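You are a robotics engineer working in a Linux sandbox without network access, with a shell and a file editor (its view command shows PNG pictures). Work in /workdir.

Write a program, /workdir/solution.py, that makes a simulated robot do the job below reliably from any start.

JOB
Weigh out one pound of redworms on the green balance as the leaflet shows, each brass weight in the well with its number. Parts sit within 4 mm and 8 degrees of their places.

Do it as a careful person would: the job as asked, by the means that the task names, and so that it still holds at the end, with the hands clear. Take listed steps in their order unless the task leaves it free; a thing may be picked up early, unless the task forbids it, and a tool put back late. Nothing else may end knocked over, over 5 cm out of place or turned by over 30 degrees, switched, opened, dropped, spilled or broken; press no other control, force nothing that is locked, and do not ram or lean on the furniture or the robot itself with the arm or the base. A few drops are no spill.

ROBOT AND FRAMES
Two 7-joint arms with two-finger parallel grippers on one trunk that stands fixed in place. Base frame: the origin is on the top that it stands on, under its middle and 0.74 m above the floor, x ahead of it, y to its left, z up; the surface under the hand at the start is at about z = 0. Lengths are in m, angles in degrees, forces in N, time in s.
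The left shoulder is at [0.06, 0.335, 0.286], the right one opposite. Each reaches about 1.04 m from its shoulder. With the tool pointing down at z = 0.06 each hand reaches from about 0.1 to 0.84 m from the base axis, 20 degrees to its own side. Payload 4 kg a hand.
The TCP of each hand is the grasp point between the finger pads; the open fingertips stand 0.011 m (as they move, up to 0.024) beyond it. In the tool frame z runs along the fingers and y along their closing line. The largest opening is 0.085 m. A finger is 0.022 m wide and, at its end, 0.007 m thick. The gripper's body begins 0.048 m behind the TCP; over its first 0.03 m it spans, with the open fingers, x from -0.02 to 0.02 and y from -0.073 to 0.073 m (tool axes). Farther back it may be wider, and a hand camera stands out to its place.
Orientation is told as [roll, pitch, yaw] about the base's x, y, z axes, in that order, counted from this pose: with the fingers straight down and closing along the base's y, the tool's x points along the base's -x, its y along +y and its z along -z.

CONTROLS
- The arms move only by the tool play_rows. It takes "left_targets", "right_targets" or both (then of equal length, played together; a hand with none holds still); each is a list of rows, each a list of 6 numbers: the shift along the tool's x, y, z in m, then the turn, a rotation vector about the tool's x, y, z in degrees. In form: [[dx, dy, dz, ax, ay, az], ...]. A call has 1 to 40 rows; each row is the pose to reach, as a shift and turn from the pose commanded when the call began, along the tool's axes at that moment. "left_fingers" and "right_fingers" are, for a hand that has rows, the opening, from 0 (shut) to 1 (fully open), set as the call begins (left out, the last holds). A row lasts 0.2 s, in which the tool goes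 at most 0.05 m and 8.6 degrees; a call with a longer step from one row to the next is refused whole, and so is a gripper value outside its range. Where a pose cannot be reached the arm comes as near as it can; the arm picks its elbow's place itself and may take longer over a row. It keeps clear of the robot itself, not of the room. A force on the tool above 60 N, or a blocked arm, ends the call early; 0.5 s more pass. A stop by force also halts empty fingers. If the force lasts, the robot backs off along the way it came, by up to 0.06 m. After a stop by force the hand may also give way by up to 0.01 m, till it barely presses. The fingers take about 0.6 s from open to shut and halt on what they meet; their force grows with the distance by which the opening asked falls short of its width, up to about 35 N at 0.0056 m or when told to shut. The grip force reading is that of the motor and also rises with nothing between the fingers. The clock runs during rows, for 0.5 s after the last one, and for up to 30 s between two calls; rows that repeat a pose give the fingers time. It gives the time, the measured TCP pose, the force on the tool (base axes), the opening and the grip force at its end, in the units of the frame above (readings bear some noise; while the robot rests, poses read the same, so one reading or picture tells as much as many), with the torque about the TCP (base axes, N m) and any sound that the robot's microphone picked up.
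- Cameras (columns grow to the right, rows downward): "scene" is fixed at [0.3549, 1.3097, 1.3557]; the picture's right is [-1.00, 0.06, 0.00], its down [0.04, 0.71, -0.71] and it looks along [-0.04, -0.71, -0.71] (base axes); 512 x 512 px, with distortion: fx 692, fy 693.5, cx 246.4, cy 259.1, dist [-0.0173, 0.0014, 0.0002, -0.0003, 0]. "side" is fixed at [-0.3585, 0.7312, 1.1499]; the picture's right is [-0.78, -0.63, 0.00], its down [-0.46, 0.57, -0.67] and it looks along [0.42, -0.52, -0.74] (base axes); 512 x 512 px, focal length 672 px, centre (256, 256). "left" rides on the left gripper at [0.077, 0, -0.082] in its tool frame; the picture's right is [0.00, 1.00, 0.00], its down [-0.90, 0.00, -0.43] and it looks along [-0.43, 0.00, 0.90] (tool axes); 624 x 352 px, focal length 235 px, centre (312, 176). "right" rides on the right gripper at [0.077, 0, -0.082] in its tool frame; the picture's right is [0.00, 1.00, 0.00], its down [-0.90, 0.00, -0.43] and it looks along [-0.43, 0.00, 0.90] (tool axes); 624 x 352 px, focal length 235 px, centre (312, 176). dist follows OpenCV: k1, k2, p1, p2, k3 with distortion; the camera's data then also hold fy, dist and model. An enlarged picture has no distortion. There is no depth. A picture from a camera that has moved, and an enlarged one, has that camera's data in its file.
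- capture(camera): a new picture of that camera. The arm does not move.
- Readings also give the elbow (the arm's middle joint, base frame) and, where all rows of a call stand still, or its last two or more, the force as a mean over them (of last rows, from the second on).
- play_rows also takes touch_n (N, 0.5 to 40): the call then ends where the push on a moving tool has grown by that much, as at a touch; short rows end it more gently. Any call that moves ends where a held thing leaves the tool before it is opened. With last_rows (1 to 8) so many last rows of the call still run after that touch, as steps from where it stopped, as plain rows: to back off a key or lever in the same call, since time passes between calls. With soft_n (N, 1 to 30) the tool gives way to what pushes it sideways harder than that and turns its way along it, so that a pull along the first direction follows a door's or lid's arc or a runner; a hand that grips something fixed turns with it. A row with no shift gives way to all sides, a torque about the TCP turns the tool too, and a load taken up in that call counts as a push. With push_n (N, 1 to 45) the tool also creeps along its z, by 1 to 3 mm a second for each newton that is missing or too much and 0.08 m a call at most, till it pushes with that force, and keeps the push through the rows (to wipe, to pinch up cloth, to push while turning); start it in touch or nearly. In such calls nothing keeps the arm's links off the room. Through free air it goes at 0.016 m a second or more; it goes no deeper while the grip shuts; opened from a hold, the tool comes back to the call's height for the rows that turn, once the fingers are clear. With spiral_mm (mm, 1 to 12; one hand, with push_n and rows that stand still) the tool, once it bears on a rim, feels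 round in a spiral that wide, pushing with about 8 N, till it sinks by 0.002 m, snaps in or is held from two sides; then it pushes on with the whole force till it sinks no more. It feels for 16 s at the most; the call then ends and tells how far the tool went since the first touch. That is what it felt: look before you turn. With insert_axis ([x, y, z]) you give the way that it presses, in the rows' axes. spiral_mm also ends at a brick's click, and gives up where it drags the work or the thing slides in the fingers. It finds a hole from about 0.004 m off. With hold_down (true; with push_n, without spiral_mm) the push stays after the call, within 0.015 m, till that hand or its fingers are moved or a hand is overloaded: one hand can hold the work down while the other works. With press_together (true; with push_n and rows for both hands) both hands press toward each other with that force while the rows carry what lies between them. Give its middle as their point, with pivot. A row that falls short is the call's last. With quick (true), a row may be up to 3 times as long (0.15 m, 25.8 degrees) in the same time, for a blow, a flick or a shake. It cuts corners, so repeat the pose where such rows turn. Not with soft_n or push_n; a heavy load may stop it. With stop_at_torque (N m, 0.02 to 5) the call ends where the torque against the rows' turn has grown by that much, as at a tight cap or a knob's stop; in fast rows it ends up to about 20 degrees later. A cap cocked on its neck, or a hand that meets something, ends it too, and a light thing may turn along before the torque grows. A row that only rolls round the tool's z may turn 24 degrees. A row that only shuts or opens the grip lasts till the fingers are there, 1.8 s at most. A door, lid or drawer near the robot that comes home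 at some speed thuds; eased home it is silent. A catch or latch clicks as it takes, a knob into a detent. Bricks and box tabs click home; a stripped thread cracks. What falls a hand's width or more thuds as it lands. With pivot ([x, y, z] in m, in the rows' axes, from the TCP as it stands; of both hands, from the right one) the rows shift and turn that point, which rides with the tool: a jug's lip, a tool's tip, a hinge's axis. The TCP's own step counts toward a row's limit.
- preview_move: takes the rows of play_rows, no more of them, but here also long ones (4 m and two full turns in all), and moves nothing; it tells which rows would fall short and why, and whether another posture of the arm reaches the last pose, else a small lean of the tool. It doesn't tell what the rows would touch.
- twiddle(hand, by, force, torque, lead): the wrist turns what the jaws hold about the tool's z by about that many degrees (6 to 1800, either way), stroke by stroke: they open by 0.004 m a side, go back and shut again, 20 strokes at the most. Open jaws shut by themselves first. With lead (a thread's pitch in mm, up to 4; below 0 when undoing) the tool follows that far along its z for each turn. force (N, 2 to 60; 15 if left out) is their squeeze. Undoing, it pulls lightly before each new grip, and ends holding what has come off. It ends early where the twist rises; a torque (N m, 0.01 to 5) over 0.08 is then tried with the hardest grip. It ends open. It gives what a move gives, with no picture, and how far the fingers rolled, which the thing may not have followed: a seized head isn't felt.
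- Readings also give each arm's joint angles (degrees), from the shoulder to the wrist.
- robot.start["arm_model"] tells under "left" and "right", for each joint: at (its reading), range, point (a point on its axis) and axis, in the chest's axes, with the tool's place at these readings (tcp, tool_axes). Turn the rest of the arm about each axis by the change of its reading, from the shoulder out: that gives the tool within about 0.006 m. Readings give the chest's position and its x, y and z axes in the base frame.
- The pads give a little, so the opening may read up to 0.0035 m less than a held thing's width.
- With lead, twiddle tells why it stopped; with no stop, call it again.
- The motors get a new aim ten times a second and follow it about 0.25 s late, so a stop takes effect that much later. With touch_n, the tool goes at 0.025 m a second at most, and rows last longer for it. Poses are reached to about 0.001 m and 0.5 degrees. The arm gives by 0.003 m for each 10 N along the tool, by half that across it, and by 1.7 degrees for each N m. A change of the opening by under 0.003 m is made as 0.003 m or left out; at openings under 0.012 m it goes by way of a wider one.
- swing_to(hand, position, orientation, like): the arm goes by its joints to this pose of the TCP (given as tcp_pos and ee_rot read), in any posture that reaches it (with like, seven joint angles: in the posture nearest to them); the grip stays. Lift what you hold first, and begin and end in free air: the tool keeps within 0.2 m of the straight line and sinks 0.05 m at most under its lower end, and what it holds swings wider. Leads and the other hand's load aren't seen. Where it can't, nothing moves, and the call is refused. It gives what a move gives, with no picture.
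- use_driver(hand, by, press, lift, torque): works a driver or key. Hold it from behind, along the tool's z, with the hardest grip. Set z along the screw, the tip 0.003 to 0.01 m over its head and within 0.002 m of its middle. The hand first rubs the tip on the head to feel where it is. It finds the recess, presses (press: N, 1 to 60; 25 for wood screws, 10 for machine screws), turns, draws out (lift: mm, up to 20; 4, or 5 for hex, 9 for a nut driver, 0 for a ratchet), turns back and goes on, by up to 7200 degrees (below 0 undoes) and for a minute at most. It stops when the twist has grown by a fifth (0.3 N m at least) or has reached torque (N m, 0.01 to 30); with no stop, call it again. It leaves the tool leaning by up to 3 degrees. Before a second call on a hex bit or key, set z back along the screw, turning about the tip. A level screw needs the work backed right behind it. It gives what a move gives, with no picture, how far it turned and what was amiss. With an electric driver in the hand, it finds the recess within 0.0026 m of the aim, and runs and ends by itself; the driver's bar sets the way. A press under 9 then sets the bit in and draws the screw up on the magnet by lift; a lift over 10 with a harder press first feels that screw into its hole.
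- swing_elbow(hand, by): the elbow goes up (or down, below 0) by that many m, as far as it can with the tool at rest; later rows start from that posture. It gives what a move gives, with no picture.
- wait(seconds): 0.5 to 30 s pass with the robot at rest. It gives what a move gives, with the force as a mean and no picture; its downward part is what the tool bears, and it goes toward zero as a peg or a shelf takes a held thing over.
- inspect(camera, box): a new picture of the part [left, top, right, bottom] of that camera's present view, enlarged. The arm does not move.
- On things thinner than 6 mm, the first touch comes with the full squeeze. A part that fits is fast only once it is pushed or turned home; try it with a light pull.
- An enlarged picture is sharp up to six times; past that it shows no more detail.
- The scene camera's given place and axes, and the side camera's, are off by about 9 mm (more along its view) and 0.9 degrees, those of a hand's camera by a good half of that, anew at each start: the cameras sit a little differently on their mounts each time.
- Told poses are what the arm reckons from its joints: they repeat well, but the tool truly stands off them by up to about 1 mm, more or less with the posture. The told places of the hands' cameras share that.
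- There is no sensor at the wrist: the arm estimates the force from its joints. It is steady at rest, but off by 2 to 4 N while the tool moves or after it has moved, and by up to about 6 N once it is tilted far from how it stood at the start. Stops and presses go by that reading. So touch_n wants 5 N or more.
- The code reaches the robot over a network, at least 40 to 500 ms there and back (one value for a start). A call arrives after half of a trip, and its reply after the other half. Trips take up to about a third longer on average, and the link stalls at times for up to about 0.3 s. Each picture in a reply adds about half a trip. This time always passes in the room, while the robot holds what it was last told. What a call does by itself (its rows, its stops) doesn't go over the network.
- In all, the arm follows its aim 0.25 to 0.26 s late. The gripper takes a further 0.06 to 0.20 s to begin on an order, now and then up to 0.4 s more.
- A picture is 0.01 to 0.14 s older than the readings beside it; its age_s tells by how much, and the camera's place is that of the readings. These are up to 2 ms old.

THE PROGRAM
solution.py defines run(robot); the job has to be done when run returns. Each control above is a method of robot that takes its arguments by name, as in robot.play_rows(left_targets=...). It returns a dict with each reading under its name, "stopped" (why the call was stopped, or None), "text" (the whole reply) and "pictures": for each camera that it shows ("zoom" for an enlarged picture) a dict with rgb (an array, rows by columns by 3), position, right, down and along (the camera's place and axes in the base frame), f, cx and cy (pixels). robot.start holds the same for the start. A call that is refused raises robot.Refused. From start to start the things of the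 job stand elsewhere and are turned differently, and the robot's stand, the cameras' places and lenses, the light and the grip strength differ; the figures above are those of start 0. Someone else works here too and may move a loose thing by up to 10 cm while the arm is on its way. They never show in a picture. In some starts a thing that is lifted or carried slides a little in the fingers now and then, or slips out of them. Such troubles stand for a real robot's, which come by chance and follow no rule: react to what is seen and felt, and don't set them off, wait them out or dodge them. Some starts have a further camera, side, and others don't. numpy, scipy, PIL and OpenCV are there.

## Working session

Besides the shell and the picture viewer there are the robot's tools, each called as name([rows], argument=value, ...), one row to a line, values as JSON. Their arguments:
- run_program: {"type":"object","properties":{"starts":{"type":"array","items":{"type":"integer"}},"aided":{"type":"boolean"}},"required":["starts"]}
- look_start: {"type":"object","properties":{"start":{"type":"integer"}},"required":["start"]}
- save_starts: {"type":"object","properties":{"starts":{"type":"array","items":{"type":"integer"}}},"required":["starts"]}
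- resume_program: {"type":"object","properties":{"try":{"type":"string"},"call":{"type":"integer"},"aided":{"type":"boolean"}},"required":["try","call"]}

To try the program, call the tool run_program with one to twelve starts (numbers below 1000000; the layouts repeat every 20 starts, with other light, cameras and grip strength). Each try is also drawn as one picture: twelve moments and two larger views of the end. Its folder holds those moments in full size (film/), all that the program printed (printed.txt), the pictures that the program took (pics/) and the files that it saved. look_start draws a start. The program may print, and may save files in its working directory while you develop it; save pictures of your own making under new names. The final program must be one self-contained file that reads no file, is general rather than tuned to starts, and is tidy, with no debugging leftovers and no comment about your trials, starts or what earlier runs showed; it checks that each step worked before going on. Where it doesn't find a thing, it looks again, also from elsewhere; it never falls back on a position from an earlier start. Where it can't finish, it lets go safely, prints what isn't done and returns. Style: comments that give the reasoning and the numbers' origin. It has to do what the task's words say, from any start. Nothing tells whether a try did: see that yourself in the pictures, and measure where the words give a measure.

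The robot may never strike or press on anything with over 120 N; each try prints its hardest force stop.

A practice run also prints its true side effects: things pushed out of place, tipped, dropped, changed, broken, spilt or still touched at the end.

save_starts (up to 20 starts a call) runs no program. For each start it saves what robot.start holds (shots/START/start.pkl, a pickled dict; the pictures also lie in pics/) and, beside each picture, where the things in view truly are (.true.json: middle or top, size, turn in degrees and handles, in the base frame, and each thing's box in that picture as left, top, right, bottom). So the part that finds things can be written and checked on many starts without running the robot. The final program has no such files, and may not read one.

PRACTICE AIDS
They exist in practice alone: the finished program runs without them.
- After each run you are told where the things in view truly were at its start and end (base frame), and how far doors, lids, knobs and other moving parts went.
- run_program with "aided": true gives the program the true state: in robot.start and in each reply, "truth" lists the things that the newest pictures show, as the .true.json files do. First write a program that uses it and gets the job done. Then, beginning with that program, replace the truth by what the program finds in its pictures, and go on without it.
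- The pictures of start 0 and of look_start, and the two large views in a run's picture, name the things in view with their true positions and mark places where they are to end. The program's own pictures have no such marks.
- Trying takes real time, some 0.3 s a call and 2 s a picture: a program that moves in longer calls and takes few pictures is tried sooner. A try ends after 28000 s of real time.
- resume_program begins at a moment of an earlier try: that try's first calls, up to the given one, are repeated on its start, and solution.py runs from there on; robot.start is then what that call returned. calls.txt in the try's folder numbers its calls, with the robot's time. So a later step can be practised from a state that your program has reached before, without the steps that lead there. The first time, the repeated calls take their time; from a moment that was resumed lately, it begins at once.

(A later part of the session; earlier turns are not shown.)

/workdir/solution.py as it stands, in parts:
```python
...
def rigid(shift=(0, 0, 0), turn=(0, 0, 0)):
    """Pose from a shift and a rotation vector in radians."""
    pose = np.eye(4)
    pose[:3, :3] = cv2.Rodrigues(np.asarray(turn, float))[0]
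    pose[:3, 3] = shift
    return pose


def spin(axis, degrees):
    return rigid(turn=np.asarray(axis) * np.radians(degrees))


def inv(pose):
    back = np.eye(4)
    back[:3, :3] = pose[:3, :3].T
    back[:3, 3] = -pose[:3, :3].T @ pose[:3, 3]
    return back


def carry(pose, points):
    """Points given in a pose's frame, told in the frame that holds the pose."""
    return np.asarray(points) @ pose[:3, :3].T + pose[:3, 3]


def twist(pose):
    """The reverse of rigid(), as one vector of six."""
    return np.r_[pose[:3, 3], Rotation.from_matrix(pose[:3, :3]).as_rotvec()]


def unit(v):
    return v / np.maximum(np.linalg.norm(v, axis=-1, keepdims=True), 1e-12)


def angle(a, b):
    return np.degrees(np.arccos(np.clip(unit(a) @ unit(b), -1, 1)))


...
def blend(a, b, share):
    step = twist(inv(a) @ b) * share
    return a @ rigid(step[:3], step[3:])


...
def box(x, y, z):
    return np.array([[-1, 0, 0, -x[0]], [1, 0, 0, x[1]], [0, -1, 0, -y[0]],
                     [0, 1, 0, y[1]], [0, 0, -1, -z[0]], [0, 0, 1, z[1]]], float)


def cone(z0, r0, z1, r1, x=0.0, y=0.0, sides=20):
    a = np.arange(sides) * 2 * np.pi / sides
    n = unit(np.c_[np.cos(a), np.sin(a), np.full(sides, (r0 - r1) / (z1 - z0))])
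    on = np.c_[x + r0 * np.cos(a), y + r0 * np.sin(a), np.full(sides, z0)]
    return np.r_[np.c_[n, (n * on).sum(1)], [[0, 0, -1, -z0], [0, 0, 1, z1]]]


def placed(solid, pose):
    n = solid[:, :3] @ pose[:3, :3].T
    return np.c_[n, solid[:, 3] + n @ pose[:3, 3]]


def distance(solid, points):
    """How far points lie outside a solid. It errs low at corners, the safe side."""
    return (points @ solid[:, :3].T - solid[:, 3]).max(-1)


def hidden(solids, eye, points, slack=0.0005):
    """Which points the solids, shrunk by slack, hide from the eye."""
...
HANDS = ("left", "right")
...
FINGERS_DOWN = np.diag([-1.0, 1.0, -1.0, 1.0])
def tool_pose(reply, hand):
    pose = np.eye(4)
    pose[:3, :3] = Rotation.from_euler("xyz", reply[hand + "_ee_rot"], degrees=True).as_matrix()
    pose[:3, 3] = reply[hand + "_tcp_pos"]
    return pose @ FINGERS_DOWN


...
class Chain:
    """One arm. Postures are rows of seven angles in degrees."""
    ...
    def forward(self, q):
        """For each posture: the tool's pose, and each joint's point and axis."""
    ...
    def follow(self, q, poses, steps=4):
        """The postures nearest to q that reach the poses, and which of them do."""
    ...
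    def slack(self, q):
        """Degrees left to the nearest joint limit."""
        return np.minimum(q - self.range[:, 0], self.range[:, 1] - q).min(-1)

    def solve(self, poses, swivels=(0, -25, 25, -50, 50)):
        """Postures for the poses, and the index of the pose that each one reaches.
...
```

View /workdir/v/m1.png

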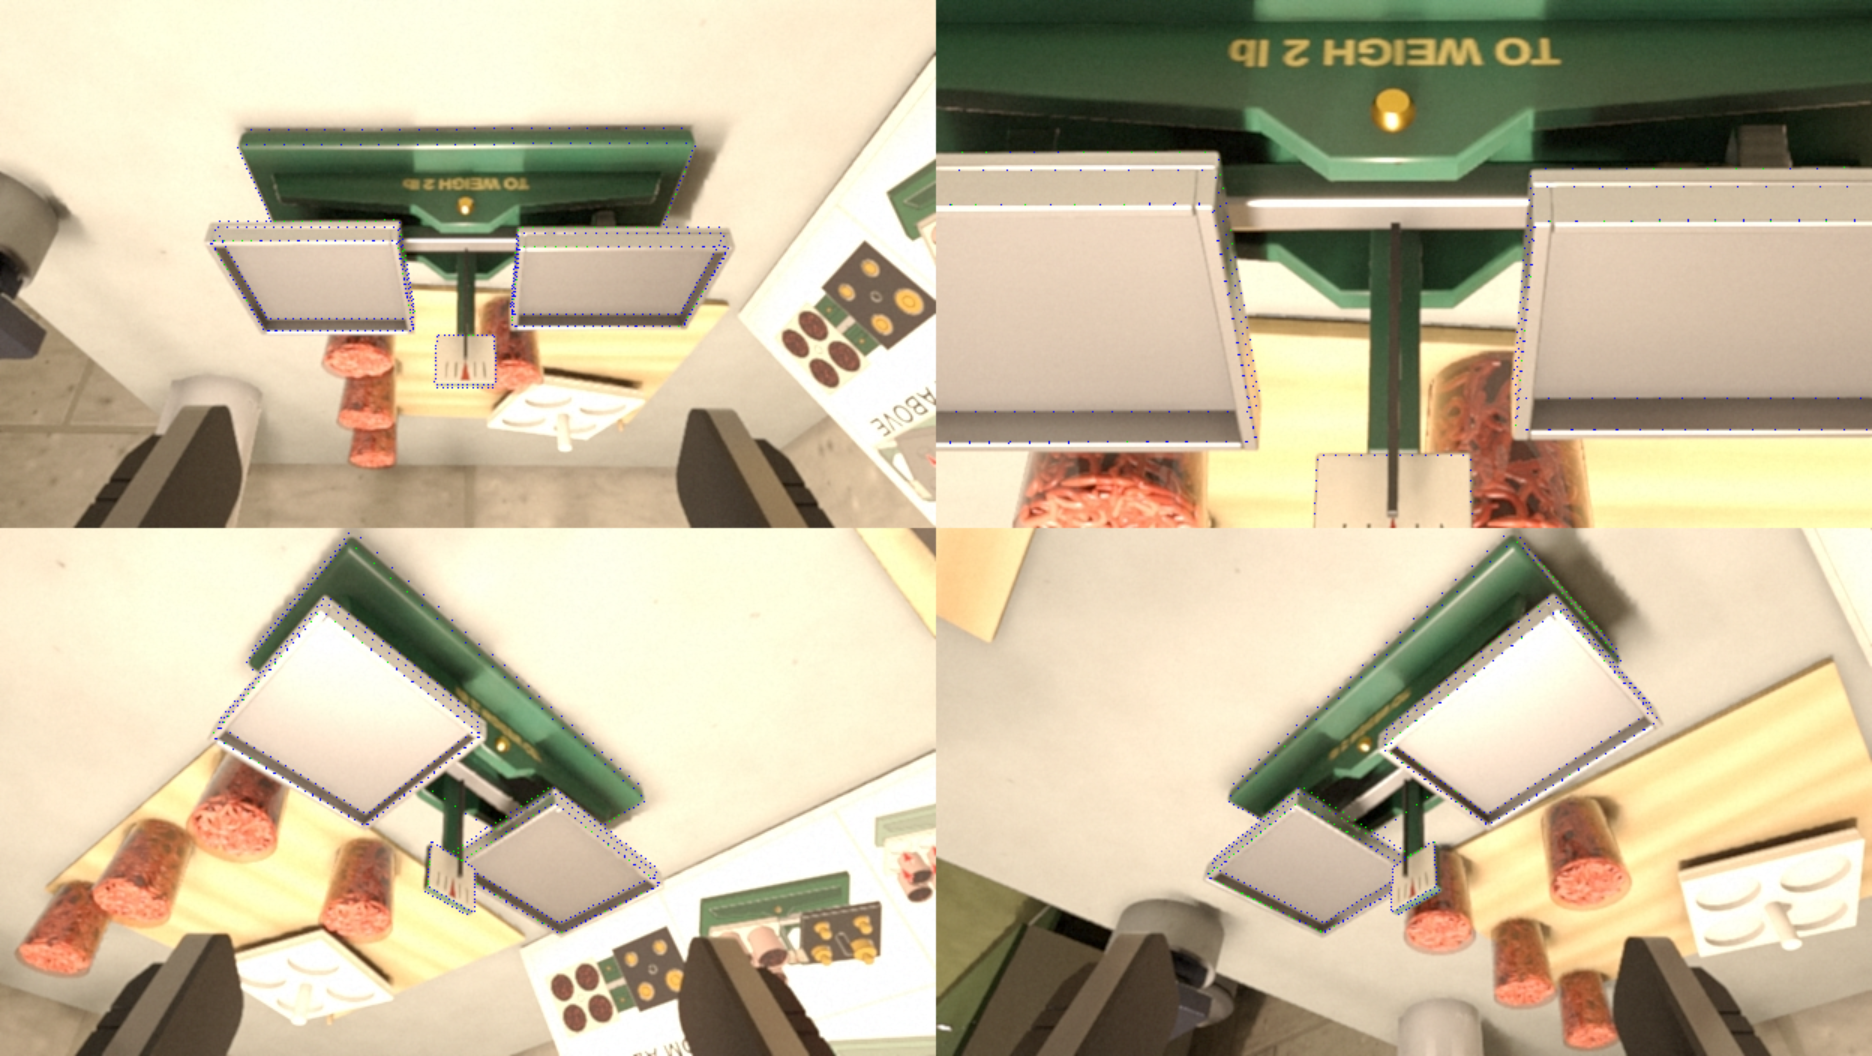

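```bash
cd /workdir
cat > src/20_shapes.py <<'E'
# ----------------------------------------------------------------------------
# The things of the job. Each frame has its origin in the middle of the foot,
# z up. Sizes are the parts' own, measured in enlarged pictures.
# ----------------------------------------------------------------------------
def line(a, b, step):
    """Points along an edge, each with its direction: rows of six."""
    a, b = np.array(a, float), np.array(b, float)
    n = max(2, round(np.linalg.norm(b - a) / step))
    return np.c_[a + (np.arange(n)[:, None] + 0.5) / n * (b - a), np.tile(unit(b - a), (n, 1))]


def loop(corners, step):
    return np.concatenate([line(a, b, step) for a, b in zip(corners, np.roll(corners, 1, 0))])


def oblong(hx, hy, z, step, x=0.0):
    return loop([(x - hx, -hy, z), (x + hx, -hy, z), (x + hx, hy, z), (x - hx, hy, z)], step)


def ring(r, z, step, x=0.0, y=0.0):
    a = np.linspace(0, 2 * np.pi, max(8, round(2 * np.pi * r / step)), endpoint=False)
    return np.c_[x + r * np.cos(a), y + r * np.sin(a), z + 0 * a, -np.sin(a), np.cos(a), 0 * a]


def flanks(eye, z0, r0, z1, r1, step):
    """The two lines along which the eye grazes a cone."""
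    r = r0 + (r1 - r0) * (eye[2] - z0) / (z1 - z0)
    half = np.arccos(np.clip(r / max(np.hypot(*eye[:2]), 1e-9), -1, 1))
    return np.concatenate([
        line((r0 * np.cos(a), r0 * np.sin(a), z0), (r1 * np.cos(a), r1 * np.sin(a), z1), step)
        for a in np.arctan2(eye[1], eye[0]) + np.array([-half, half])])


class Shape:
    """solids: what it fills. shell: points on its outside. edges(eye): what a picture shows.

    grips: the round stretches that fingers can take, as (z from, z to, diameter).
    """
    round = False
    grips = ()

    def finish(self, shell):
        self.shell = np.concatenate(shell)[:, :3]
        self.middle = (self.shell.min(0) + self.shell.max(0)) / 2
        self.radius = np.linalg.norm(self.shell - self.middle, axis=1).max()

    def edges(self, eye):
        return self.creases


class Round(Shape):
    """A solid of revolution: a stack of cones (z0, r0, z1, r1)."""
    round = True

    def __init__(self, name, colour, stack, rings, grips, step):
        self.name, self.colour, self.stack, self.grips, self.step = name, colour, stack, grips, step
        self.solids = [cone(*part, sides=24) for part in stack]
        self.creases = np.concatenate([ring(r, z, step) for z, r in rings])
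        self.finish([ring(r0 + (r1 - r0) * t, z0 + (z1 - z0) * t, r0 / 2)
                     for z0, r0, z1, r1 in stack for t in (0, 0.5, 1)])

    def edges(self, eye):
        return np.concatenate([self.creases] + [flanks(eye, *part, self.step) for part in self.stack])


def weight(ounces, r, h):
    """A body of radius r and height h under the neck and knob that all weights share."""
    neck, knob, top = 0.005, 0.0079, h + 0.0178
    stack = [(0, r, h, r), (h, r, h + 0.003, neck), (h + 0.003, neck, top - 0.009, neck),
             (top - 0.009, knob, top - 0.0007, knob)]
    rings = [(0, r), (h, r), (top - 0.009, knob), (top - 0.0005, knob - 0.0003)]
    return Round(f"{ounces} oz weight", "brass", stack, rings,
                 [(0, h, 2 * r), (top - 0.009, top, 2 * knob)], 0.001)


EIGHT, FOUR, TWO = weight(8, 0.0174, 0.0245), weight(4, 0.0138, 0.0182), weight(2, 0.0108, 0.0123)
WEIGHTS = (EIGHT, FOUR, TWO)
CUP = Round("cup of redworms", "red", [(0, 0.024, 0.064, 0.028)], [(0, 0.024), (0.064, 0.028)],
            [(0.015, 0.064, 0.056)], 0.002)


class Tray(Shape):
    """A square slab with four wells, a post to lift it by and a foot that fits its pan."""
    HALF, UNDER, FLOOR, TOP, PITCH = 0.064, 0.012, 0.016, 0.0235, 0.032
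    POST = (TOP, 0.007, 0.062, 0.007)
    grips = [(TOP, 0.062, 0.014)]

    def __init__(self, name, colour, foot, wells):
        self.name, self.colour = name, colour
        self.wells = [(i * self.PITCH, j * self.PITCH, r) for i, j, r in wells]
        side = (-self.HALF, self.HALF)
        self.solids = [box(side, side, (self.UNDER, self.TOP)), cone(*self.POST),
                       box((-foot[0], foot[0]), (-foot[1], foot[1]), (0, self.UNDER))]
        self.creases = np.concatenate(
            [oblong(self.HALF, self.HALF, self.TOP, 0.003), oblong(self.HALF, self.HALF, self.UNDER, 0.006),
             ring(0.0067, 0.0615, 0.003)] + [ring(r, self.TOP, 0.003, x, y) for x, y, r in self.wells])
        self.finish([oblong(self.HALF, self.HALF, z, 0.012) for z in (self.UNDER, self.TOP)]
                    + [oblong(*foot, 0, 0.015), ring(0.007, 0.062, 0.01)])

    def edges(self, eye):
        return np.concatenate([self.creases, flanks(eye, *self.POST, 0.004)])


# Seen from the dial's face, as in the leaflet: 8 oz back left, 4 oz back right, 2 oz in front.
PLATE = Tray("black weight plate", "black", (0.054, 0.042),
             [(-1, 1, 0.01875), (1, 1, 0.01525), (-1, -1, 0.0123), (1, -1, 0.0123)])
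HOLDER = Tray("white cup holder", "white", (0.048, 0.048),
              [(-1, 1, 0.0257), (1, 1, 0.0257), (-1, -1, 0.0257), (1, -1, 0.0257)])


class Balance(Shape):
    """x runs from the left pan to the right one; the dial faces -y. lean is the right pan's rise."""
    name, colour = "green balance", "green"
    ARM, FLOOR, RIM, UNDER, WALL = 0.085, 0.073, 0.082, 0.069, 0.003
    TRAVEL = 0.003  # the beam stops at 2 degrees
    PANS = {-1: (0.0555, 0.0435), 1: (0.0495, 0.0495)}  # inner half sizes

    def __init__(self, lean=0.0):
        self.lean = lean
        self.solids = [box((-0.135, 0.135), (-0.052, 0.052), (0, 0.013)),
                       box((-0.11, 0.11), (-0.028, 0.028), (0.013, 0.035)),
                       box((-0.02, 0.02), (-0.028, 0.028), (0.035, 0.058)),
                       box((-0.005, 0.005), (0.005, 0.015), (0.058, 0.107)),
                       box((-0.017, 0.017), (0.009, 0.013), (0.107, 0.138))]
        creases = [oblong(0.135, 0.052, 0.013, 0.008), oblong(0.135, 0.052, 0, 0.008),
                   loop([(-0.017, 0.011, 0.107), (0.017, 0.011, 0.107),
                         (0.017, 0.011, 0.138), (-0.017, 0.011, 0.138)], 0.004)]
        for side, (ix, iy) in self.PANS.items():
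            x, up, ox, oy = side * self.ARM, side * lean, ix + self.WALL, iy + self.WALL
            tall = (self.UNDER + up, self.RIM + up)
            self.solids += [box((x - ox, x + ox), (-oy, oy), (tall[0], self.FLOOR + up))]
            self.solids += [box((x - ox, x + ox), y, tall) for y in ((-oy, -iy), (iy, oy))]
            self.solids += [box(s, (-oy, oy), tall) for s in ((x - ox, x - ix), (x + ix, x + ox))]
            creases += [oblong(ix, iy, self.RIM + up, 0.005, x), oblong(ix, iy, self.FLOOR + up, 0.005, x),
                        oblong(ox, oy, self.RIM + up, 0.005, x), oblong(ox, oy, self.UNDER + up, 0.005, x)]
        self.creases = np.concatenate(creases)
        self.finish([self.creases[::5]])


class Board(Shape):
    name, colour = "board", "wood"
    HALF, THICK = (0.17, 0.1425), 0.009

    def __init__(self):
        hx, hy = self.HALF
        self.solids = [box((-hx, hx), (-hy, hy), (0, self.THICK))]
        self.creases = oblong(hx, hy, self.THICK, 0.008)
        self.finish([self.creases[::4]])


class Leaflet(Shape):
    """A card that leans back on its stand. Its frame lies as the base's; it faces -x."""
    name, colour = "leaflet", "white"
    FOOT, HEAD, HALF = np.array([-0.0965, 0, 0]), np.array([0.055, 0, 0.265]), 0.21

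    def __init__(self):
        face = np.cross(self.HEAD - self.FOOT, Y)
        self.solids = [np.r_[box((-0.0965, 0.0965), (-self.HALF, self.HALF), (0, 0.265)),
                             [np.r_[unit(face), unit(face) @ self.FOOT]]]]
        wide = self.HALF * Y
        self.creases = loop([self.FOOT - wide, self.FOOT + wide, self.HEAD + wide, self.HEAD - wide], 0.008)
        self.finish([self.creases[::4], oblong(0.0965, self.HALF, 0, 0.05)])


BOARD, LEAFLET = Board(), Leaflet()


class Thing:
    """A shape at a pose in the base frame."""

    def __init__(self, shape, pose):
        self.shape, self.pose = shape, pose

    @property
    def middle(self):
        return carry(self.pose, self.shape.middle)

    @property
    def shell(self):
        return carry(self.pose, self.shape.shell)

    @property
    def solids(self):
        return [placed(solid, self.pose) for solid in self.shape.solids]


E
cat > src/45_room.py <<'E'
# ----------------------------------------------------------------------------
# Clearance: the arm and hand as balls, everything else as convex solids
# ----------------------------------------------------------------------------
FULL_OPENING = 0.085
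PAD_HALF, PAD_LENGTH, PAD_THICK = 0.011, 0.0375, 0.0075
AMPLE = 0.03  # more clearance than this counts for no more


def fingertip(width):
    """How far the tips stand beyond the TCP: they ride on links 57.5 mm long."""
    return np.sqrt(0.0575 ** 2 - (width / 2 - 0.0057) ** 2) - 0.033


def knuckles(width):
    """(y, z) of a finger's inner and outer pin, and of the pins that their links hang from."""
    a, tip = width / 2, fingertip(width)
    return np.array([[a + 0.008, tip - 0.0445], [a + 0.026, tip - 0.051],
                     [0.013, -0.0775], [0.062, -0.062 - 0.3 * width]])


@lru_cache(maxsize=None)
def hand_balls(width, pads=True):
    """Rows of (x, y, z, radius) in the tool frame that cover the hand at this opening."""
    a, tip = width / 2, fingertip(width)
    inner, outer, inner_top, outer_top = knuckles(width)
    r = PAD_THICK / 2
    finger = [(x, a + 0.0105, tip - 0.011 - 0.006 * k, 0.0035) for x in (-0.004, 0.004) for k in range(6)]
    if pads:
        finger += [(x, a + r, tip - r - 0.005 * k, r)
                   for x in np.linspace(r - PAD_HALF, PAD_HALF - r, 4) for k in range(7)]
    finger += [(x, *p, 0.007) for x in (-0.008, 0.008) for p in np.linspace(inner, outer, 3)]
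    finger += [(x, *p, 0.007) for x in (-0.013, 0.013) for p in np.linspace(inner, inner_top, 6)[1:]]
    finger += [(x, *p, 0.009) for x in (-0.011, 0.011) for p in np.linspace(outer, outer_top, 4)[1:]]
    finger += [(0, 0.01, -0.063, 0.016), (0, 0.028, -0.085, 0.018), (0.052, 0.03, -0.15, 0.028)]
    # The body, the camera with its bracket, and the small box opposite.
    body = [(0, 0, z, 0.048) for z in (-0.138, -0.175, -0.215, -0.255)]
    body += [(0.082, 0, -0.099, 0.026), (0.05, 0, -0.115, 0.018), (0.052, 0, -0.15, 0.028),
             (-0.04, 0, -0.094, 0.023)]
    finger = np.array(finger)
    return np.r_[finger, finger * [1, -1, 1, 1], body]


def finger_solids(width):
    """What of the fingers stands in their own camera's view, in the tool frame."""
    a, tip = width / 2, fingertip(width)
    spans = [(PAD_HALF, a, a + PAD_THICK, tip - PAD_LENGTH, tip),
             (0.008, a + PAD_THICK, a + 0.014, tip - 0.04, tip - 0.006),
             (0.016, a + 0.001, a + 0.034, -0.06, tip - 0.037), (0.02, 0, 0.073, -0.09, -0.046)]
    return [box((-hx, hx), sorted((s * y0, s * y1)), (z0, z1))
            for hx, y0, y1, z0, z1 in spans for s in (-1, 1)]


def link_balls(points):
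    """Balls along the upper arm and forearm, for each posture's joint points."""
    shoulder, elbow, wrist = points[:, 1, None], points[:, 3, None], points[:, 5, None]
    t = np.linspace(0.2, 1, 5)[None, :, None]
    centres = np.concatenate([shoulder + t * (elbow - shoulder), elbow + t * (wrist - elbow)], 1)
    return centres, np.array([0.06, 0.055, 0.055, 0.06, 0.075, 0.06, 0.05, 0.05, 0.055, 0.065])


def spread(poses, balls):
    """The balls' centres at each of the poses."""
    return balls[:, :3] @ poses[:, :3, :3].transpose(0, 2, 1) + poses[:, None, :3, 3]


class Room:
    """All that the arms must not run into."""
    # The bench is 1.4 m wide and stands in a corner, under a shelf, with the leaflet at its
    # back, in the middle. These bounds are counted from the leaflet, with 2 cm to spare.
    RIGHT_WALL, LEFT_END, BACK_WALL, SHELF_FRONT, SHELF_UNDER = -0.68, 0.68, 0.09, -0.16, 0.68
    COLUMN, SELF_MARGIN = 0.046, 0.010  # an arm's foot, and how far the robot keeps off itself

    def __init__(self, shoulders):
        self.things = []
        self.columns = [cone(0, self.COLUMN, s[2], self.COLUMN, s[0], s[1]) for s in shoulders]
        self.shoulders = np.array(shoulders)
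        # The camera mast between the arms: foot, clamp, and a pole that leans back.
        pole = placed(cone(0, 0.025, 0.9, 0.025, sides=8), rigid(0.1 * Z) @ spin(Y, -14))
        self.mast = [cone(0, 0.048, 0.08, 0.048), box((-0.12, 0.078), (-0.032, 0.032), (0.06, 0.115)), pole]
        self.set_bounds(None)

    def set_bounds(self, leaflet):
        """Until the leaflet is seen, only the space close in front of the arms counts as free."""
        if leaflet is None:
            self.x_max, self.y_min, self.y_max, shelf = 0.7, -0.46, 0.75, 0.46
            unseen = [placed(LEAFLET.solids[0], rigid((0.61, y, 0))) for y in (-0.2, 0.1, 0.4)]
        else:
            x, y = leaflet.pose[:2, 3]
            self.x_max, shelf = x + self.BACK_WALL, x + self.SHELF_FRONT
            self.y_min, self.y_max, unseen = y + self.RIGHT_WALL, y + self.LEFT_END, []
        far = (-2, 2)
        self.walls = unseen + [box((self.x_max, 2), far, far), box(far, (-2, self.y_min), far),
                               box(far, (self.y_max, 2), (-2, 0.3)), box((shelf, 2), far, (self.SHELF_UNDER, 2))]

    def gap(self, centres, radii, skip=(), columns=True):
        """The least clearance of each row of balls."""
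        gaps = np.minimum(centres[..., 2] - radii, AMPLE)
        # Each row's bounding ball spares the test against what is far off.
        middles = centres.mean(1)
        reach = (np.linalg.norm(centres - middles[:, None], axis=2) + radii).max(1) + AMPLE
        solids = [(solid, 0) for solid in self.walls + self.mast]
        solids += [(solid, self.SELF_MARGIN) for solid in self.columns if columns]
        for solid, margin in solids:
            rows = np.flatnonzero(distance(solid, middles) < reach + margin)
            gaps[rows] = np.minimum(gaps[rows], distance(solid, centres[rows]) - radii - margin)
        for thing in self.things:
            if thing in skip:
                continue
            rows = np.flatnonzero(np.linalg.norm(middles - thing.middle, axis=1) < reach + thing.shape.radius)
            i, j = np.nonzero(np.linalg.norm(centres[rows] - thing.middle, axis=2)
                              < thing.shape.radius + radii + AMPLE)
            i = rows[i]
            for solid in thing.solids if len(i) else ():
                gaps[i, j] = np.minimum(gaps[i, j], distance(solid, centres[i, j]) - radii[j])
        return gaps.min(1)

    def blockers(self, skip=()):
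        """The solids that can hide a thing from a camera."""
        return self.columns + self.mast + [s for t in self.things if t not in skip for s in t.solids]


E
cat > src/50_arm.py <<'E'
# ----------------------------------------------------------------------------
# An arm: its state, its clearance and its moves
# ----------------------------------------------------------------------------
class Setback(Exception):
    """A move or step did not go as planned; the caller looks again and decides."""


class Arm:
    TRANSIT = 0.02  # clearance asked of a swing, whose way is known less well than that of rows

    def __init__(self, robot, name, chain, room):
        self.robot, self.name, self.chain, self.room = robot, name, chain, room
        self.other = None
        self.held, self.grip = None, None  # the thing in the fingers, and its pose in the tool frame
        self.read(robot.start)

    def read(self, reply, aim=None):
        """Readings bear noise of about 0.4 mm, so a pose that was reached is kept as it was asked."""
        self.q = np.array(reply[self.name + "_joint angles"])
        self.width = reply[self.name + "_width"]
        self.force = np.array(reply[self.name + "_contact_force"])
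        self.pose = tool_pose(reply, self.name)
        miss = twist(inv(aim) @ self.pose) if aim is not None else np.ones(6)
        reached = not reply["stopped"] and np.linalg.norm(miss[:3]) < 0.004 and np.linalg.norm(miss[3:]) < 0.03
        if reached:
            self.pose = aim
        if self.held:
            self.held.pose = self.pose @ self.grip
        return reached

    # -- clearance ------------------------------------------------------------
    def balls(self, width=None, load=True):
        balls = hand_balls(round(self.width if width is None else width, 3))
        if self.held and load:
            balls = np.r_[balls, np.c_[carry(self.grip, self.held.shape.shell), np.zeros(len(self.held.shape.shell))]]
        return balls

    def hand_gap(self, poses, balls, skip=()):
        return self.room.gap(spread(poses, balls), balls[:, 3], [self.held, *skip])

    def body(self, q, balls):
        """Centres and radii of the large balls of hand and arm."""
        tool, points, _ = self.chain.forward(q)
        links, radii = link_balls(points)
        large = np.r_[balls[balls[:, 3] > 0.02], [[0, 0, -0.035, 0.08]]]
        return np.concatenate([links, spread(tool, large)], 1), np.r_[radii, large[:, 3]]

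    def arm_gap(self, q, balls, other=None):
        """Clearance of the links from the room, and of links and hand from the rest of the robot."""
        mine, radii = self.body(q, balls)
        gap = self.room.gap(mine[:, :10], radii[:10], [self.held], columns=False)
        theirs, their_radii = self.other.body((self.other.q if other is None else other)[None], self.other.balls())
        theirs = np.r_[theirs[0], self.other.chain.shoulder - [0 * Z, 0.1 * Z, 0.2 * Z]]
        their_radii = np.r_[their_radii, 0.07, 0.05, 0.05]
        apart = np.linalg.norm(mine[:, :, None] - theirs, axis=3) - radii[:, None] - their_radii
        own = np.concatenate([np.tile(self.chain.shoulder, (len(q), 1, 1)), mine[:, :3]], 1)
        folded = np.linalg.norm(mine[:, 9:, None] - own[:, None], axis=3) - radii[9:, None] - 0.06
        return np.minimum(gap, np.minimum(apart.min((1, 2)), folded.min((1, 2))) - Room.SELF_MARGIN)

    def gap(self, q):
        balls = self.balls()
        return np.minimum(self.hand_gap(self.chain.forward(q)[0], balls), self.arm_gap(q, balls))

    def effort(self, q, start=None):
        """A cost for reaching postures: travel, a swivelled elbow, a straight wrist, near limits."""
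        travel = np.abs(q - (self.q if start is None else start)) @ [1, 1, 0.7, 0.7, 0.5, 0.5, 0.4]
        return (travel / 400 + np.abs(q[:, 2]) / 150 + np.maximum(25 - np.abs(q[:, 5]), 0) / 25
                + np.maximum(12 - self.chain.slack(q), 0) / 12)

    # -- ways through free air ------------------------------------------------
    def clear_between(self, a, b, need):
        q = np.linspace(a, b, 2 + int(np.abs(b - a).max() / 1.5))
        return self.gap(q[::6]).min() >= need and self.gap(q).min() >= need

    def raised(self, q, height):
        """The postures that lift the tool from q, leaning it upright on the way if need be."""
        pose = self.chain.pose(q)
        outward = unit((pose[:3, 3] - self.chain.shoulder) * [1, 1, 0])
        for away in (0, 0.5, 1):
            up, reached = self.chain.follow([q], (rigid(height * (Z + away * outward)) @ pose)[None], 6)
            if reached[0] and self.chain.slack(up)[0] > 1:
                return up[0]
        return q

    def route(self, goal):
        """Postures to swing through to the goal: straight if free, else over the top, else round."""
        start = self.q
        ends = self.gap(np.array([start, goal]))
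        needs = np.minimum(ends, self.TRANSIT) - 0.001
        for h0, h1 in ((0, 0), (0.05, 0), (0, 0.05), (0.06, 0.06), (0.12, 0.04), (0.04, 0.12),
                       (0.12, 0.12), (0.2, 0.1), (0.1, 0.2), (0.2, 0.2)):
            a = self.raised(start, h0) if h0 else start
            b = self.raised(goal, h1) if h1 else goal
            if (self.clear_between(a, b, self.TRANSIT - 0.001) and self.clear_between(start, a, needs[0])
                    and self.clear_between(b, goal, needs[1])):
                return [a, b, goal]
        return self.detour(start, goal, needs)

    def detour(self, start, goal, needs):
        """Grows a tree of free swings from each end, through random postures, until they meet."""
        rng = np.random.default_rng(0)
        trees = [[[start]], [[goal]]]
        low, high = np.minimum(start, goal) - 35, np.maximum(start, goal) + 35
        for turn in range(400):
            side = turn % 2
            aim = np.clip(rng.uniform(low, high), *(self.chain.range + [3, -3]).T)
            way = min(trees[side], key=lambda w: np.abs(w[-1] - aim).sum())
            aim = way[-1] + (aim - way[-1]) * rng.uniform(0.15, 0.7)
            if self.gap(aim[None])[0] < self.TRANSIT or not self.clear_between(way[-1], aim, needs[side]):
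                continue
            trees[side].append(way + [aim])
            back = min(trees[1 - side], key=lambda w: np.abs(w[-1] - aim).sum())
            if self.clear_between(aim, back[-1], needs[1 - side]):
                way = way + [aim] + back[::-1]
                return (way[::-1] if side else way)[1:]
        raise Setback(f"no free way for the {self.name} arm")

    def go(self, goal, pose=None):
        """Swings to a posture; pose is the exact one that it stands for."""
        way = self.route(goal)
        for i, q in enumerate(way):
            # Swings of at most 70 degrees stay near the straight line, as swing_to demands.
            # The last joint only spins the tool.
            span = np.abs(q - self.q) * [1, 1, 1, 1, 1, 1, 0.4]
            last = i == len(way) - 1
            if not last and (np.abs(q - self.q).max() < 1 or np.array_equal(q, goal)):
                continue
            stops = np.linspace(self.q, q, 2 + int(span.max() / 70))[1:]
            for k, stop in enumerate(stops):
                exact = last and pose is not None and k == len(stops) - 1
                self.swing(stop, pose if exact else self.chain.pose(stop))

    def swing(self, q, pose):
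        turn = Rotation.from_matrix((pose @ FINGERS_DOWN)[:3, :3]).as_euler("xyz", degrees=True)
        try:
            reply = self.robot.swing_to(hand=self.name, position=pose[:3, 3].tolist(),
                                        orientation=turn.tolist(), like=q.tolist())
        except self.robot.Refused:
            between = np.linspace(self.q, q, 3 + int(np.abs(q - self.q).max() / 10))[1:-1]
            if not self.move([*self.chain.forward(between)[0], pose], step=0.03):
                raise Setback(f"the {self.name} arm could not swing there")
            return
        if not self.read(reply, pose):
            raise Setback(f"the {self.name} arm stopped on its way: {reply['stopped']}")

    # -- straight moves -------------------------------------------------------
    def rows(self, poses, step):
        rows, at = [], self.pose
        for pose in poses:
            change = twist(inv(at) @ pose)
            n = int(max(np.linalg.norm(change[:3]) / step, np.degrees(np.linalg.norm(change[3:])) / 6)) + 1
            rows += [twist(inv(self.pose) @ blend(at, pose, k / n)) for k in range(1, n + 1)]
            at = pose
        return [[*row[:3].tolist(), *np.degrees(row[3:]).tolist()] for row in rows]

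    def can_move(self, poses):
        reply = self.robot.preview_move(**{self.name + "_targets": self.rows(poses, 0.01)[:40]})
        return "fall short" not in reply["text"]

    def move(self, poses, step=0.012, **options):
        """Straight lines through the poses, step metres a row. Tells whether it got there."""
        rows = self.rows(poses, step)
        if len(rows) > 40:
            half = len(poses) // 2
            first = poses[:half] if half else [blend(self.pose, poses[0], 0.5)]
            return self.move(first, step, **options) and self.move(poses[half:], step, **options)
        return self.read(self.robot.play_rows(**{self.name + "_targets": rows}, **options), poses[-1])

    def set_fingers(self, width):
        """Five rows at rest give the fingers their 0.6 s and the delay before they begin."""
        reply = self.robot.play_rows(**{self.name + "_targets": [[0] * 6] * 5,
                                        self.name + "_fingers": float(np.clip(width / FULL_OPENING, 0, 1))})
        self.read(reply, self.pose)


E
cat > src/30_camera.py <<'E'
# ----------------------------------------------------------------------------
# Pictures
# ----------------------------------------------------------------------------
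def camera_pose(picture):
    pose = rigid(picture["position"])
    pose[:3, :3] = Rotation.from_matrix(np.c_[picture["right"], picture["down"], picture["along"]]).as_matrix()
    return pose


# A hand camera's nominal place in the tool frame: it leans 25.5 degrees toward the fingers.
MOUNT = rigid((0.0767, 0, -0.0815)) @ spin(Y, -25.5) @ spin(Z, 90)


E
cat > src/55_look.py <<'E'
# ----------------------------------------------------------------------------
# Where to look from
# ----------------------------------------------------------------------------
def viewpoints(arm, thing, ranges, slant, unlike=(), spots=((0, -0.1),)):
    """Postures from which the arm's camera sees the thing well, the best first.

    slant: the wanted angle of the line of sight from the vertical. unlike: camera poses to
    differ from. spots: where in the picture the thing may lie, as tangents from its centre.
    """
    poses, cost = [], []
    for yaw, pitch, roll in product(range(0, 360, 15), (-30, -15, 0, 15, 30), (-25, 0, 25)):
        tool = spin(Z, yaw) @ spin(Y, pitch) @ spin(X, roll) @ FINGERS_DOWN
        camera = tool @ MOUNT
        alike = sum(max(0, 1 - np.linalg.norm(twist(inv(c) @ camera)[3:]) / 1.6) for c in unlike)
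        for spot in spots:
            sight = camera[:3, :3] @ unit(np.r_[spot, 1])
            off = abs(angle(sight, -Z) - slant)
            same = sum(max(0, 1 - angle(sight, thing.middle - c[:3, 3]) / 50) for c in unlike)
            for k, reach in enumerate(ranges if off < 25 else ()):
                poses.append(rigid(thing.middle - reach * sight - camera[:3, 3]) @ tool)
                cost.append(off / 25 + 0.2 * k + abs(roll) / 100 + abs(pitch) / 150 + 1.5 * (same + alike))
    poses, cost = np.array(poses), np.array(cost)
    q, index = arm.chain.solve(poses, (0, -30, 30))
    cost = cost[index] + arm.effort(q)
    blockers = arm.room.blockers([thing, arm.held])
    own = finger_solids(arm.width) + ([placed(s, arm.grip) for s in arm.held.shape.solids] if arm.held else [])
    shell = thing.shell[::max(1, len(thing.shape.shell) // 40)]
    shell = shell + 0.003 * Z  # a little up, off whatever it stands on
    found = []
    for batch in np.array_split(np.argsort(cost), len(cost) // 40 + 1):
        if len(batch) == 0 or (found and cost[batch[0]] > min(c for c, _ in found)):
            break
        for i in batch[arm.gap(q[batch]) >= Arm.TRANSIT]:
            tool = poses[index[i]]
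            eye = (tool @ MOUNT)[:3, 3]
            lost = hidden(blockers, eye, shell) | hidden(own, MOUNT[:3, 3], carry(inv(tool), shell), -0.003)
            seen = carry(inv(tool @ MOUNT), shell)
            lost |= (np.abs(seen[:, :2]) > seen[:, 2:] * [1.25, 0.7]).any(1)
            found.append((cost[i] + 5 * lost.mean(), i))
    return [q[i] for _, i in sorted(found)[:4]]


E
cat > src/00_head.py <<'E'
from functools import lru_cache
from itertools import product

import cv2
import numpy as np
from scipy.spatial.transform import Rotation

E
cat > dev/collect.py <<'E'
import pickle, time
def survey_poses(s):
    T=lambda p,yaw,pitch=0: rigid(p)@spin(Z,yaw)@spin(Y,pitch)@FINGERS_DOWN
    return [T((0.37,0.30*s,0.31),-15*s), T((0.35,0.0,0.32),90*s,10), T((0.36,0.12*s,0.32),140*s), T((0.33,0.35*s,0.32),180*s)]+([T((0.33,0.55,0.32),150,10)] if s>0 else [])
def truth_things(tr):
    o=[]
    for t in tr:
        n=t['name']; sh={'eight':EIGHT,'four ':FOUR,'two o':TWO,'redwo':CUP,'black':PLATE,'white':HOLDER,'green':Balance(),'leafl':LEAFLET,'weigh':BOARD,'porti':BOARD}.get(n[:5])
        if sh is None: continue
        c=np.array(t['centre']); yaw=t['yaw']+(90 if sh in(LEAFLET,BOARD) else 0)
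        o.append((n,Thing(sh,rigid(c-[0,0,t['size'][2]/2])@spin(Z,yaw)),t))
    return o
def run(robot):
    chains={h:Chain(robot.start,h) for h in HANDS}; room=Room([c.shoulder for c in chains.values()])
    A={h:Arm(robot,h,chains[h],room) for h in HANDS}; A['left'].other=A['right']; A['right'].other=A['left']
    log=[]; known={}
    def note(r):
        for n,th,t in truth_things(r.get('truth') or []):
            known[(n,round(t['centre'][0],2),round(t['centre'][1],2))]=(th,t)
    note(robot.start)
    def shot(a,name,thing=None,t=None):
        if thing is None: r=robot.capture(camera=a.name); p=r['pictures'][a.name]
        else:
            c=carry(inv(a.pose@MOUNT),thing.shell); uv=c[:,:2]/c[:,2:]*235+[312,176]; m=0.014*235/c[:,2].mean()
            b=np.clip(np.r_[uv.min(0)-m,uv.max(0)+m],0,[624,352,624,352]).astype(int).tolist()
            r=robot.inspect(camera=a.name,box=b); p=r['pictures']['zoom']
        note(r); log.append(dict(name=name,hand=a.name,pic=p,T=a.pose,width=a.width,q=a.q,t=t,truth=r.get('truth')))
    def goto(a,T):
        q,_=a.chain.solve(T[None]); g=a.gap(q); q=q[g>0.01] if len(q) else q
        if not len(q): print('cannot',a.name,T[:3,3],g); return False
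        a.go(q[a.effort(q).argmin()],T); return True
    rest={'left':rigid((0.27,0.53,0.33))@spin(Z,150)@FINGERS_DOWN,'right':rigid((0.34,-0.34,0.33))@spin(Z,-170)@FINGERS_DOWN}
    try:
        goto(A['right'],rest['right'])
        for h,s in(('left',1),('right',-1)):
            for i,T in enumerate(survey_poses(s)):
                if goto(A[h],T): shot(A[h],f'survey{i}')
            goto(A[h],rest[h])
        room.things=[v[0] for v in known.values()]
        room.set_bounds([t for t in room.things if t.shape is LEAFLET][0])
        for h in HANDS:
            a=A[h]
            for k,(th,t) in list(known.items()):
                sh=th.shape
                if sh in(LEAFLET,BOARD): continue
                if not isinstance(sh,Balance) and (h=='left')!=(sh in WEIGHTS or sh is PLATE): continue
                cams=[]
                for i,sl in enumerate((35,35) if sh.round else (35,35,15) ):
                    t0=time.time()
                    V=viewpoints(a,th,(0.2,0.25,0.3) if sh.round else (0.34,0.38) if isinstance(sh,Balance) else (0.27,0.32),sl,cams,((0,-0.1),) if sh.round else ((0,-0.2),))
                    t1=time.time()
                    if not V: print('no view',k); continue
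                    try: a.go(V[0])
                    except Setback as e: print('setback',k,e); continue
                    if time.time()-t0>12: print('slow',k,round(t1-t0,1),round(time.time()-t1,1))
                    cams.append(a.pose@MOUNT); shot(a,k[0],th,t)
            goto(a,rest[h])
    finally:
        pickle.dump(dict(log=log,known=[v[1] for v in known.values()]),open('log.pkl','wb'))
E
cat > build.sh <<'E'
#!/bin/bash
# build.sh [extra dev files]: concatenates src into solution.py
cd /workdir; cat src/[0-9]*.py "$@" > solution.py
E
chmod +x build.sh; ./build.sh dev/collect.py
cat > dev/fake.py <<'E'
# offline stand-in for the robot (kinematics only), to time the planners
import sys,pickle,json,glob,time,numpy as np
ns={}; exec(open('solution.py').read(),ns); globals().update(ns)
def truth(s):
    seen={}
    for f in glob.glob(f'shots/{s}/pics/*.true.json'):
        for t in json.load(open(f))['things']: seen[(t['name'],tuple(t['centre']))]=t
    T=list(seen.values())
    if not any(t['name']=='leaflet' for t in T):
        T.append(dict(name='leaflet',centre=[{4:.63,5:.68,6:.68}[s],{4:.17,5:.22,6:.02}[s],.133],size=[.42,.193,.265],yaw=-90,tilt=0))
    return T
class Fake:
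    class Refused(Exception): pass
    def __init__(s,n):
        s.start=pickle.load(open(f'shots/{n}/start.pkl','rb')); s.start['truth']=truth(n); s.r=dict(s.start); s.n=0
    def swing_to(s,hand,position,orientation,like):
        s.n+=1; s.r=dict(s.r); s.r[hand+'_tcp_pos']=position; s.r[hand+'_ee_rot']=orientation; s.r[hand+'_joint angles']=like; return s.r
    def capture(s,camera): return dict(pictures={camera:None})
    def inspect(s,camera,box): return dict(pictures={'zoom':None})
if __name__=='__main__':
    import os
    for n in map(int,sys.argv[1:]):
        f=Fake(n); t=time.time(); os.chdir('/tmp')
        try: run(f)
        except Setback as e: print('SETBACK',e)
        os.chdir('/workdir'); print('start',n,'swings',f.n,'time',round(time.time()-t,1))
E
python3 dev/fake.py 0 3 4 5 14 18
```

```text
start 0 swings 57 time 13.8
start 3 swings 53 time 10.8
start 4 swings 55 time 12.0
start 5 swings 54 time 11.9
start 14 swings 60 time 12.0
start 18 swings 63 time 12.2
```

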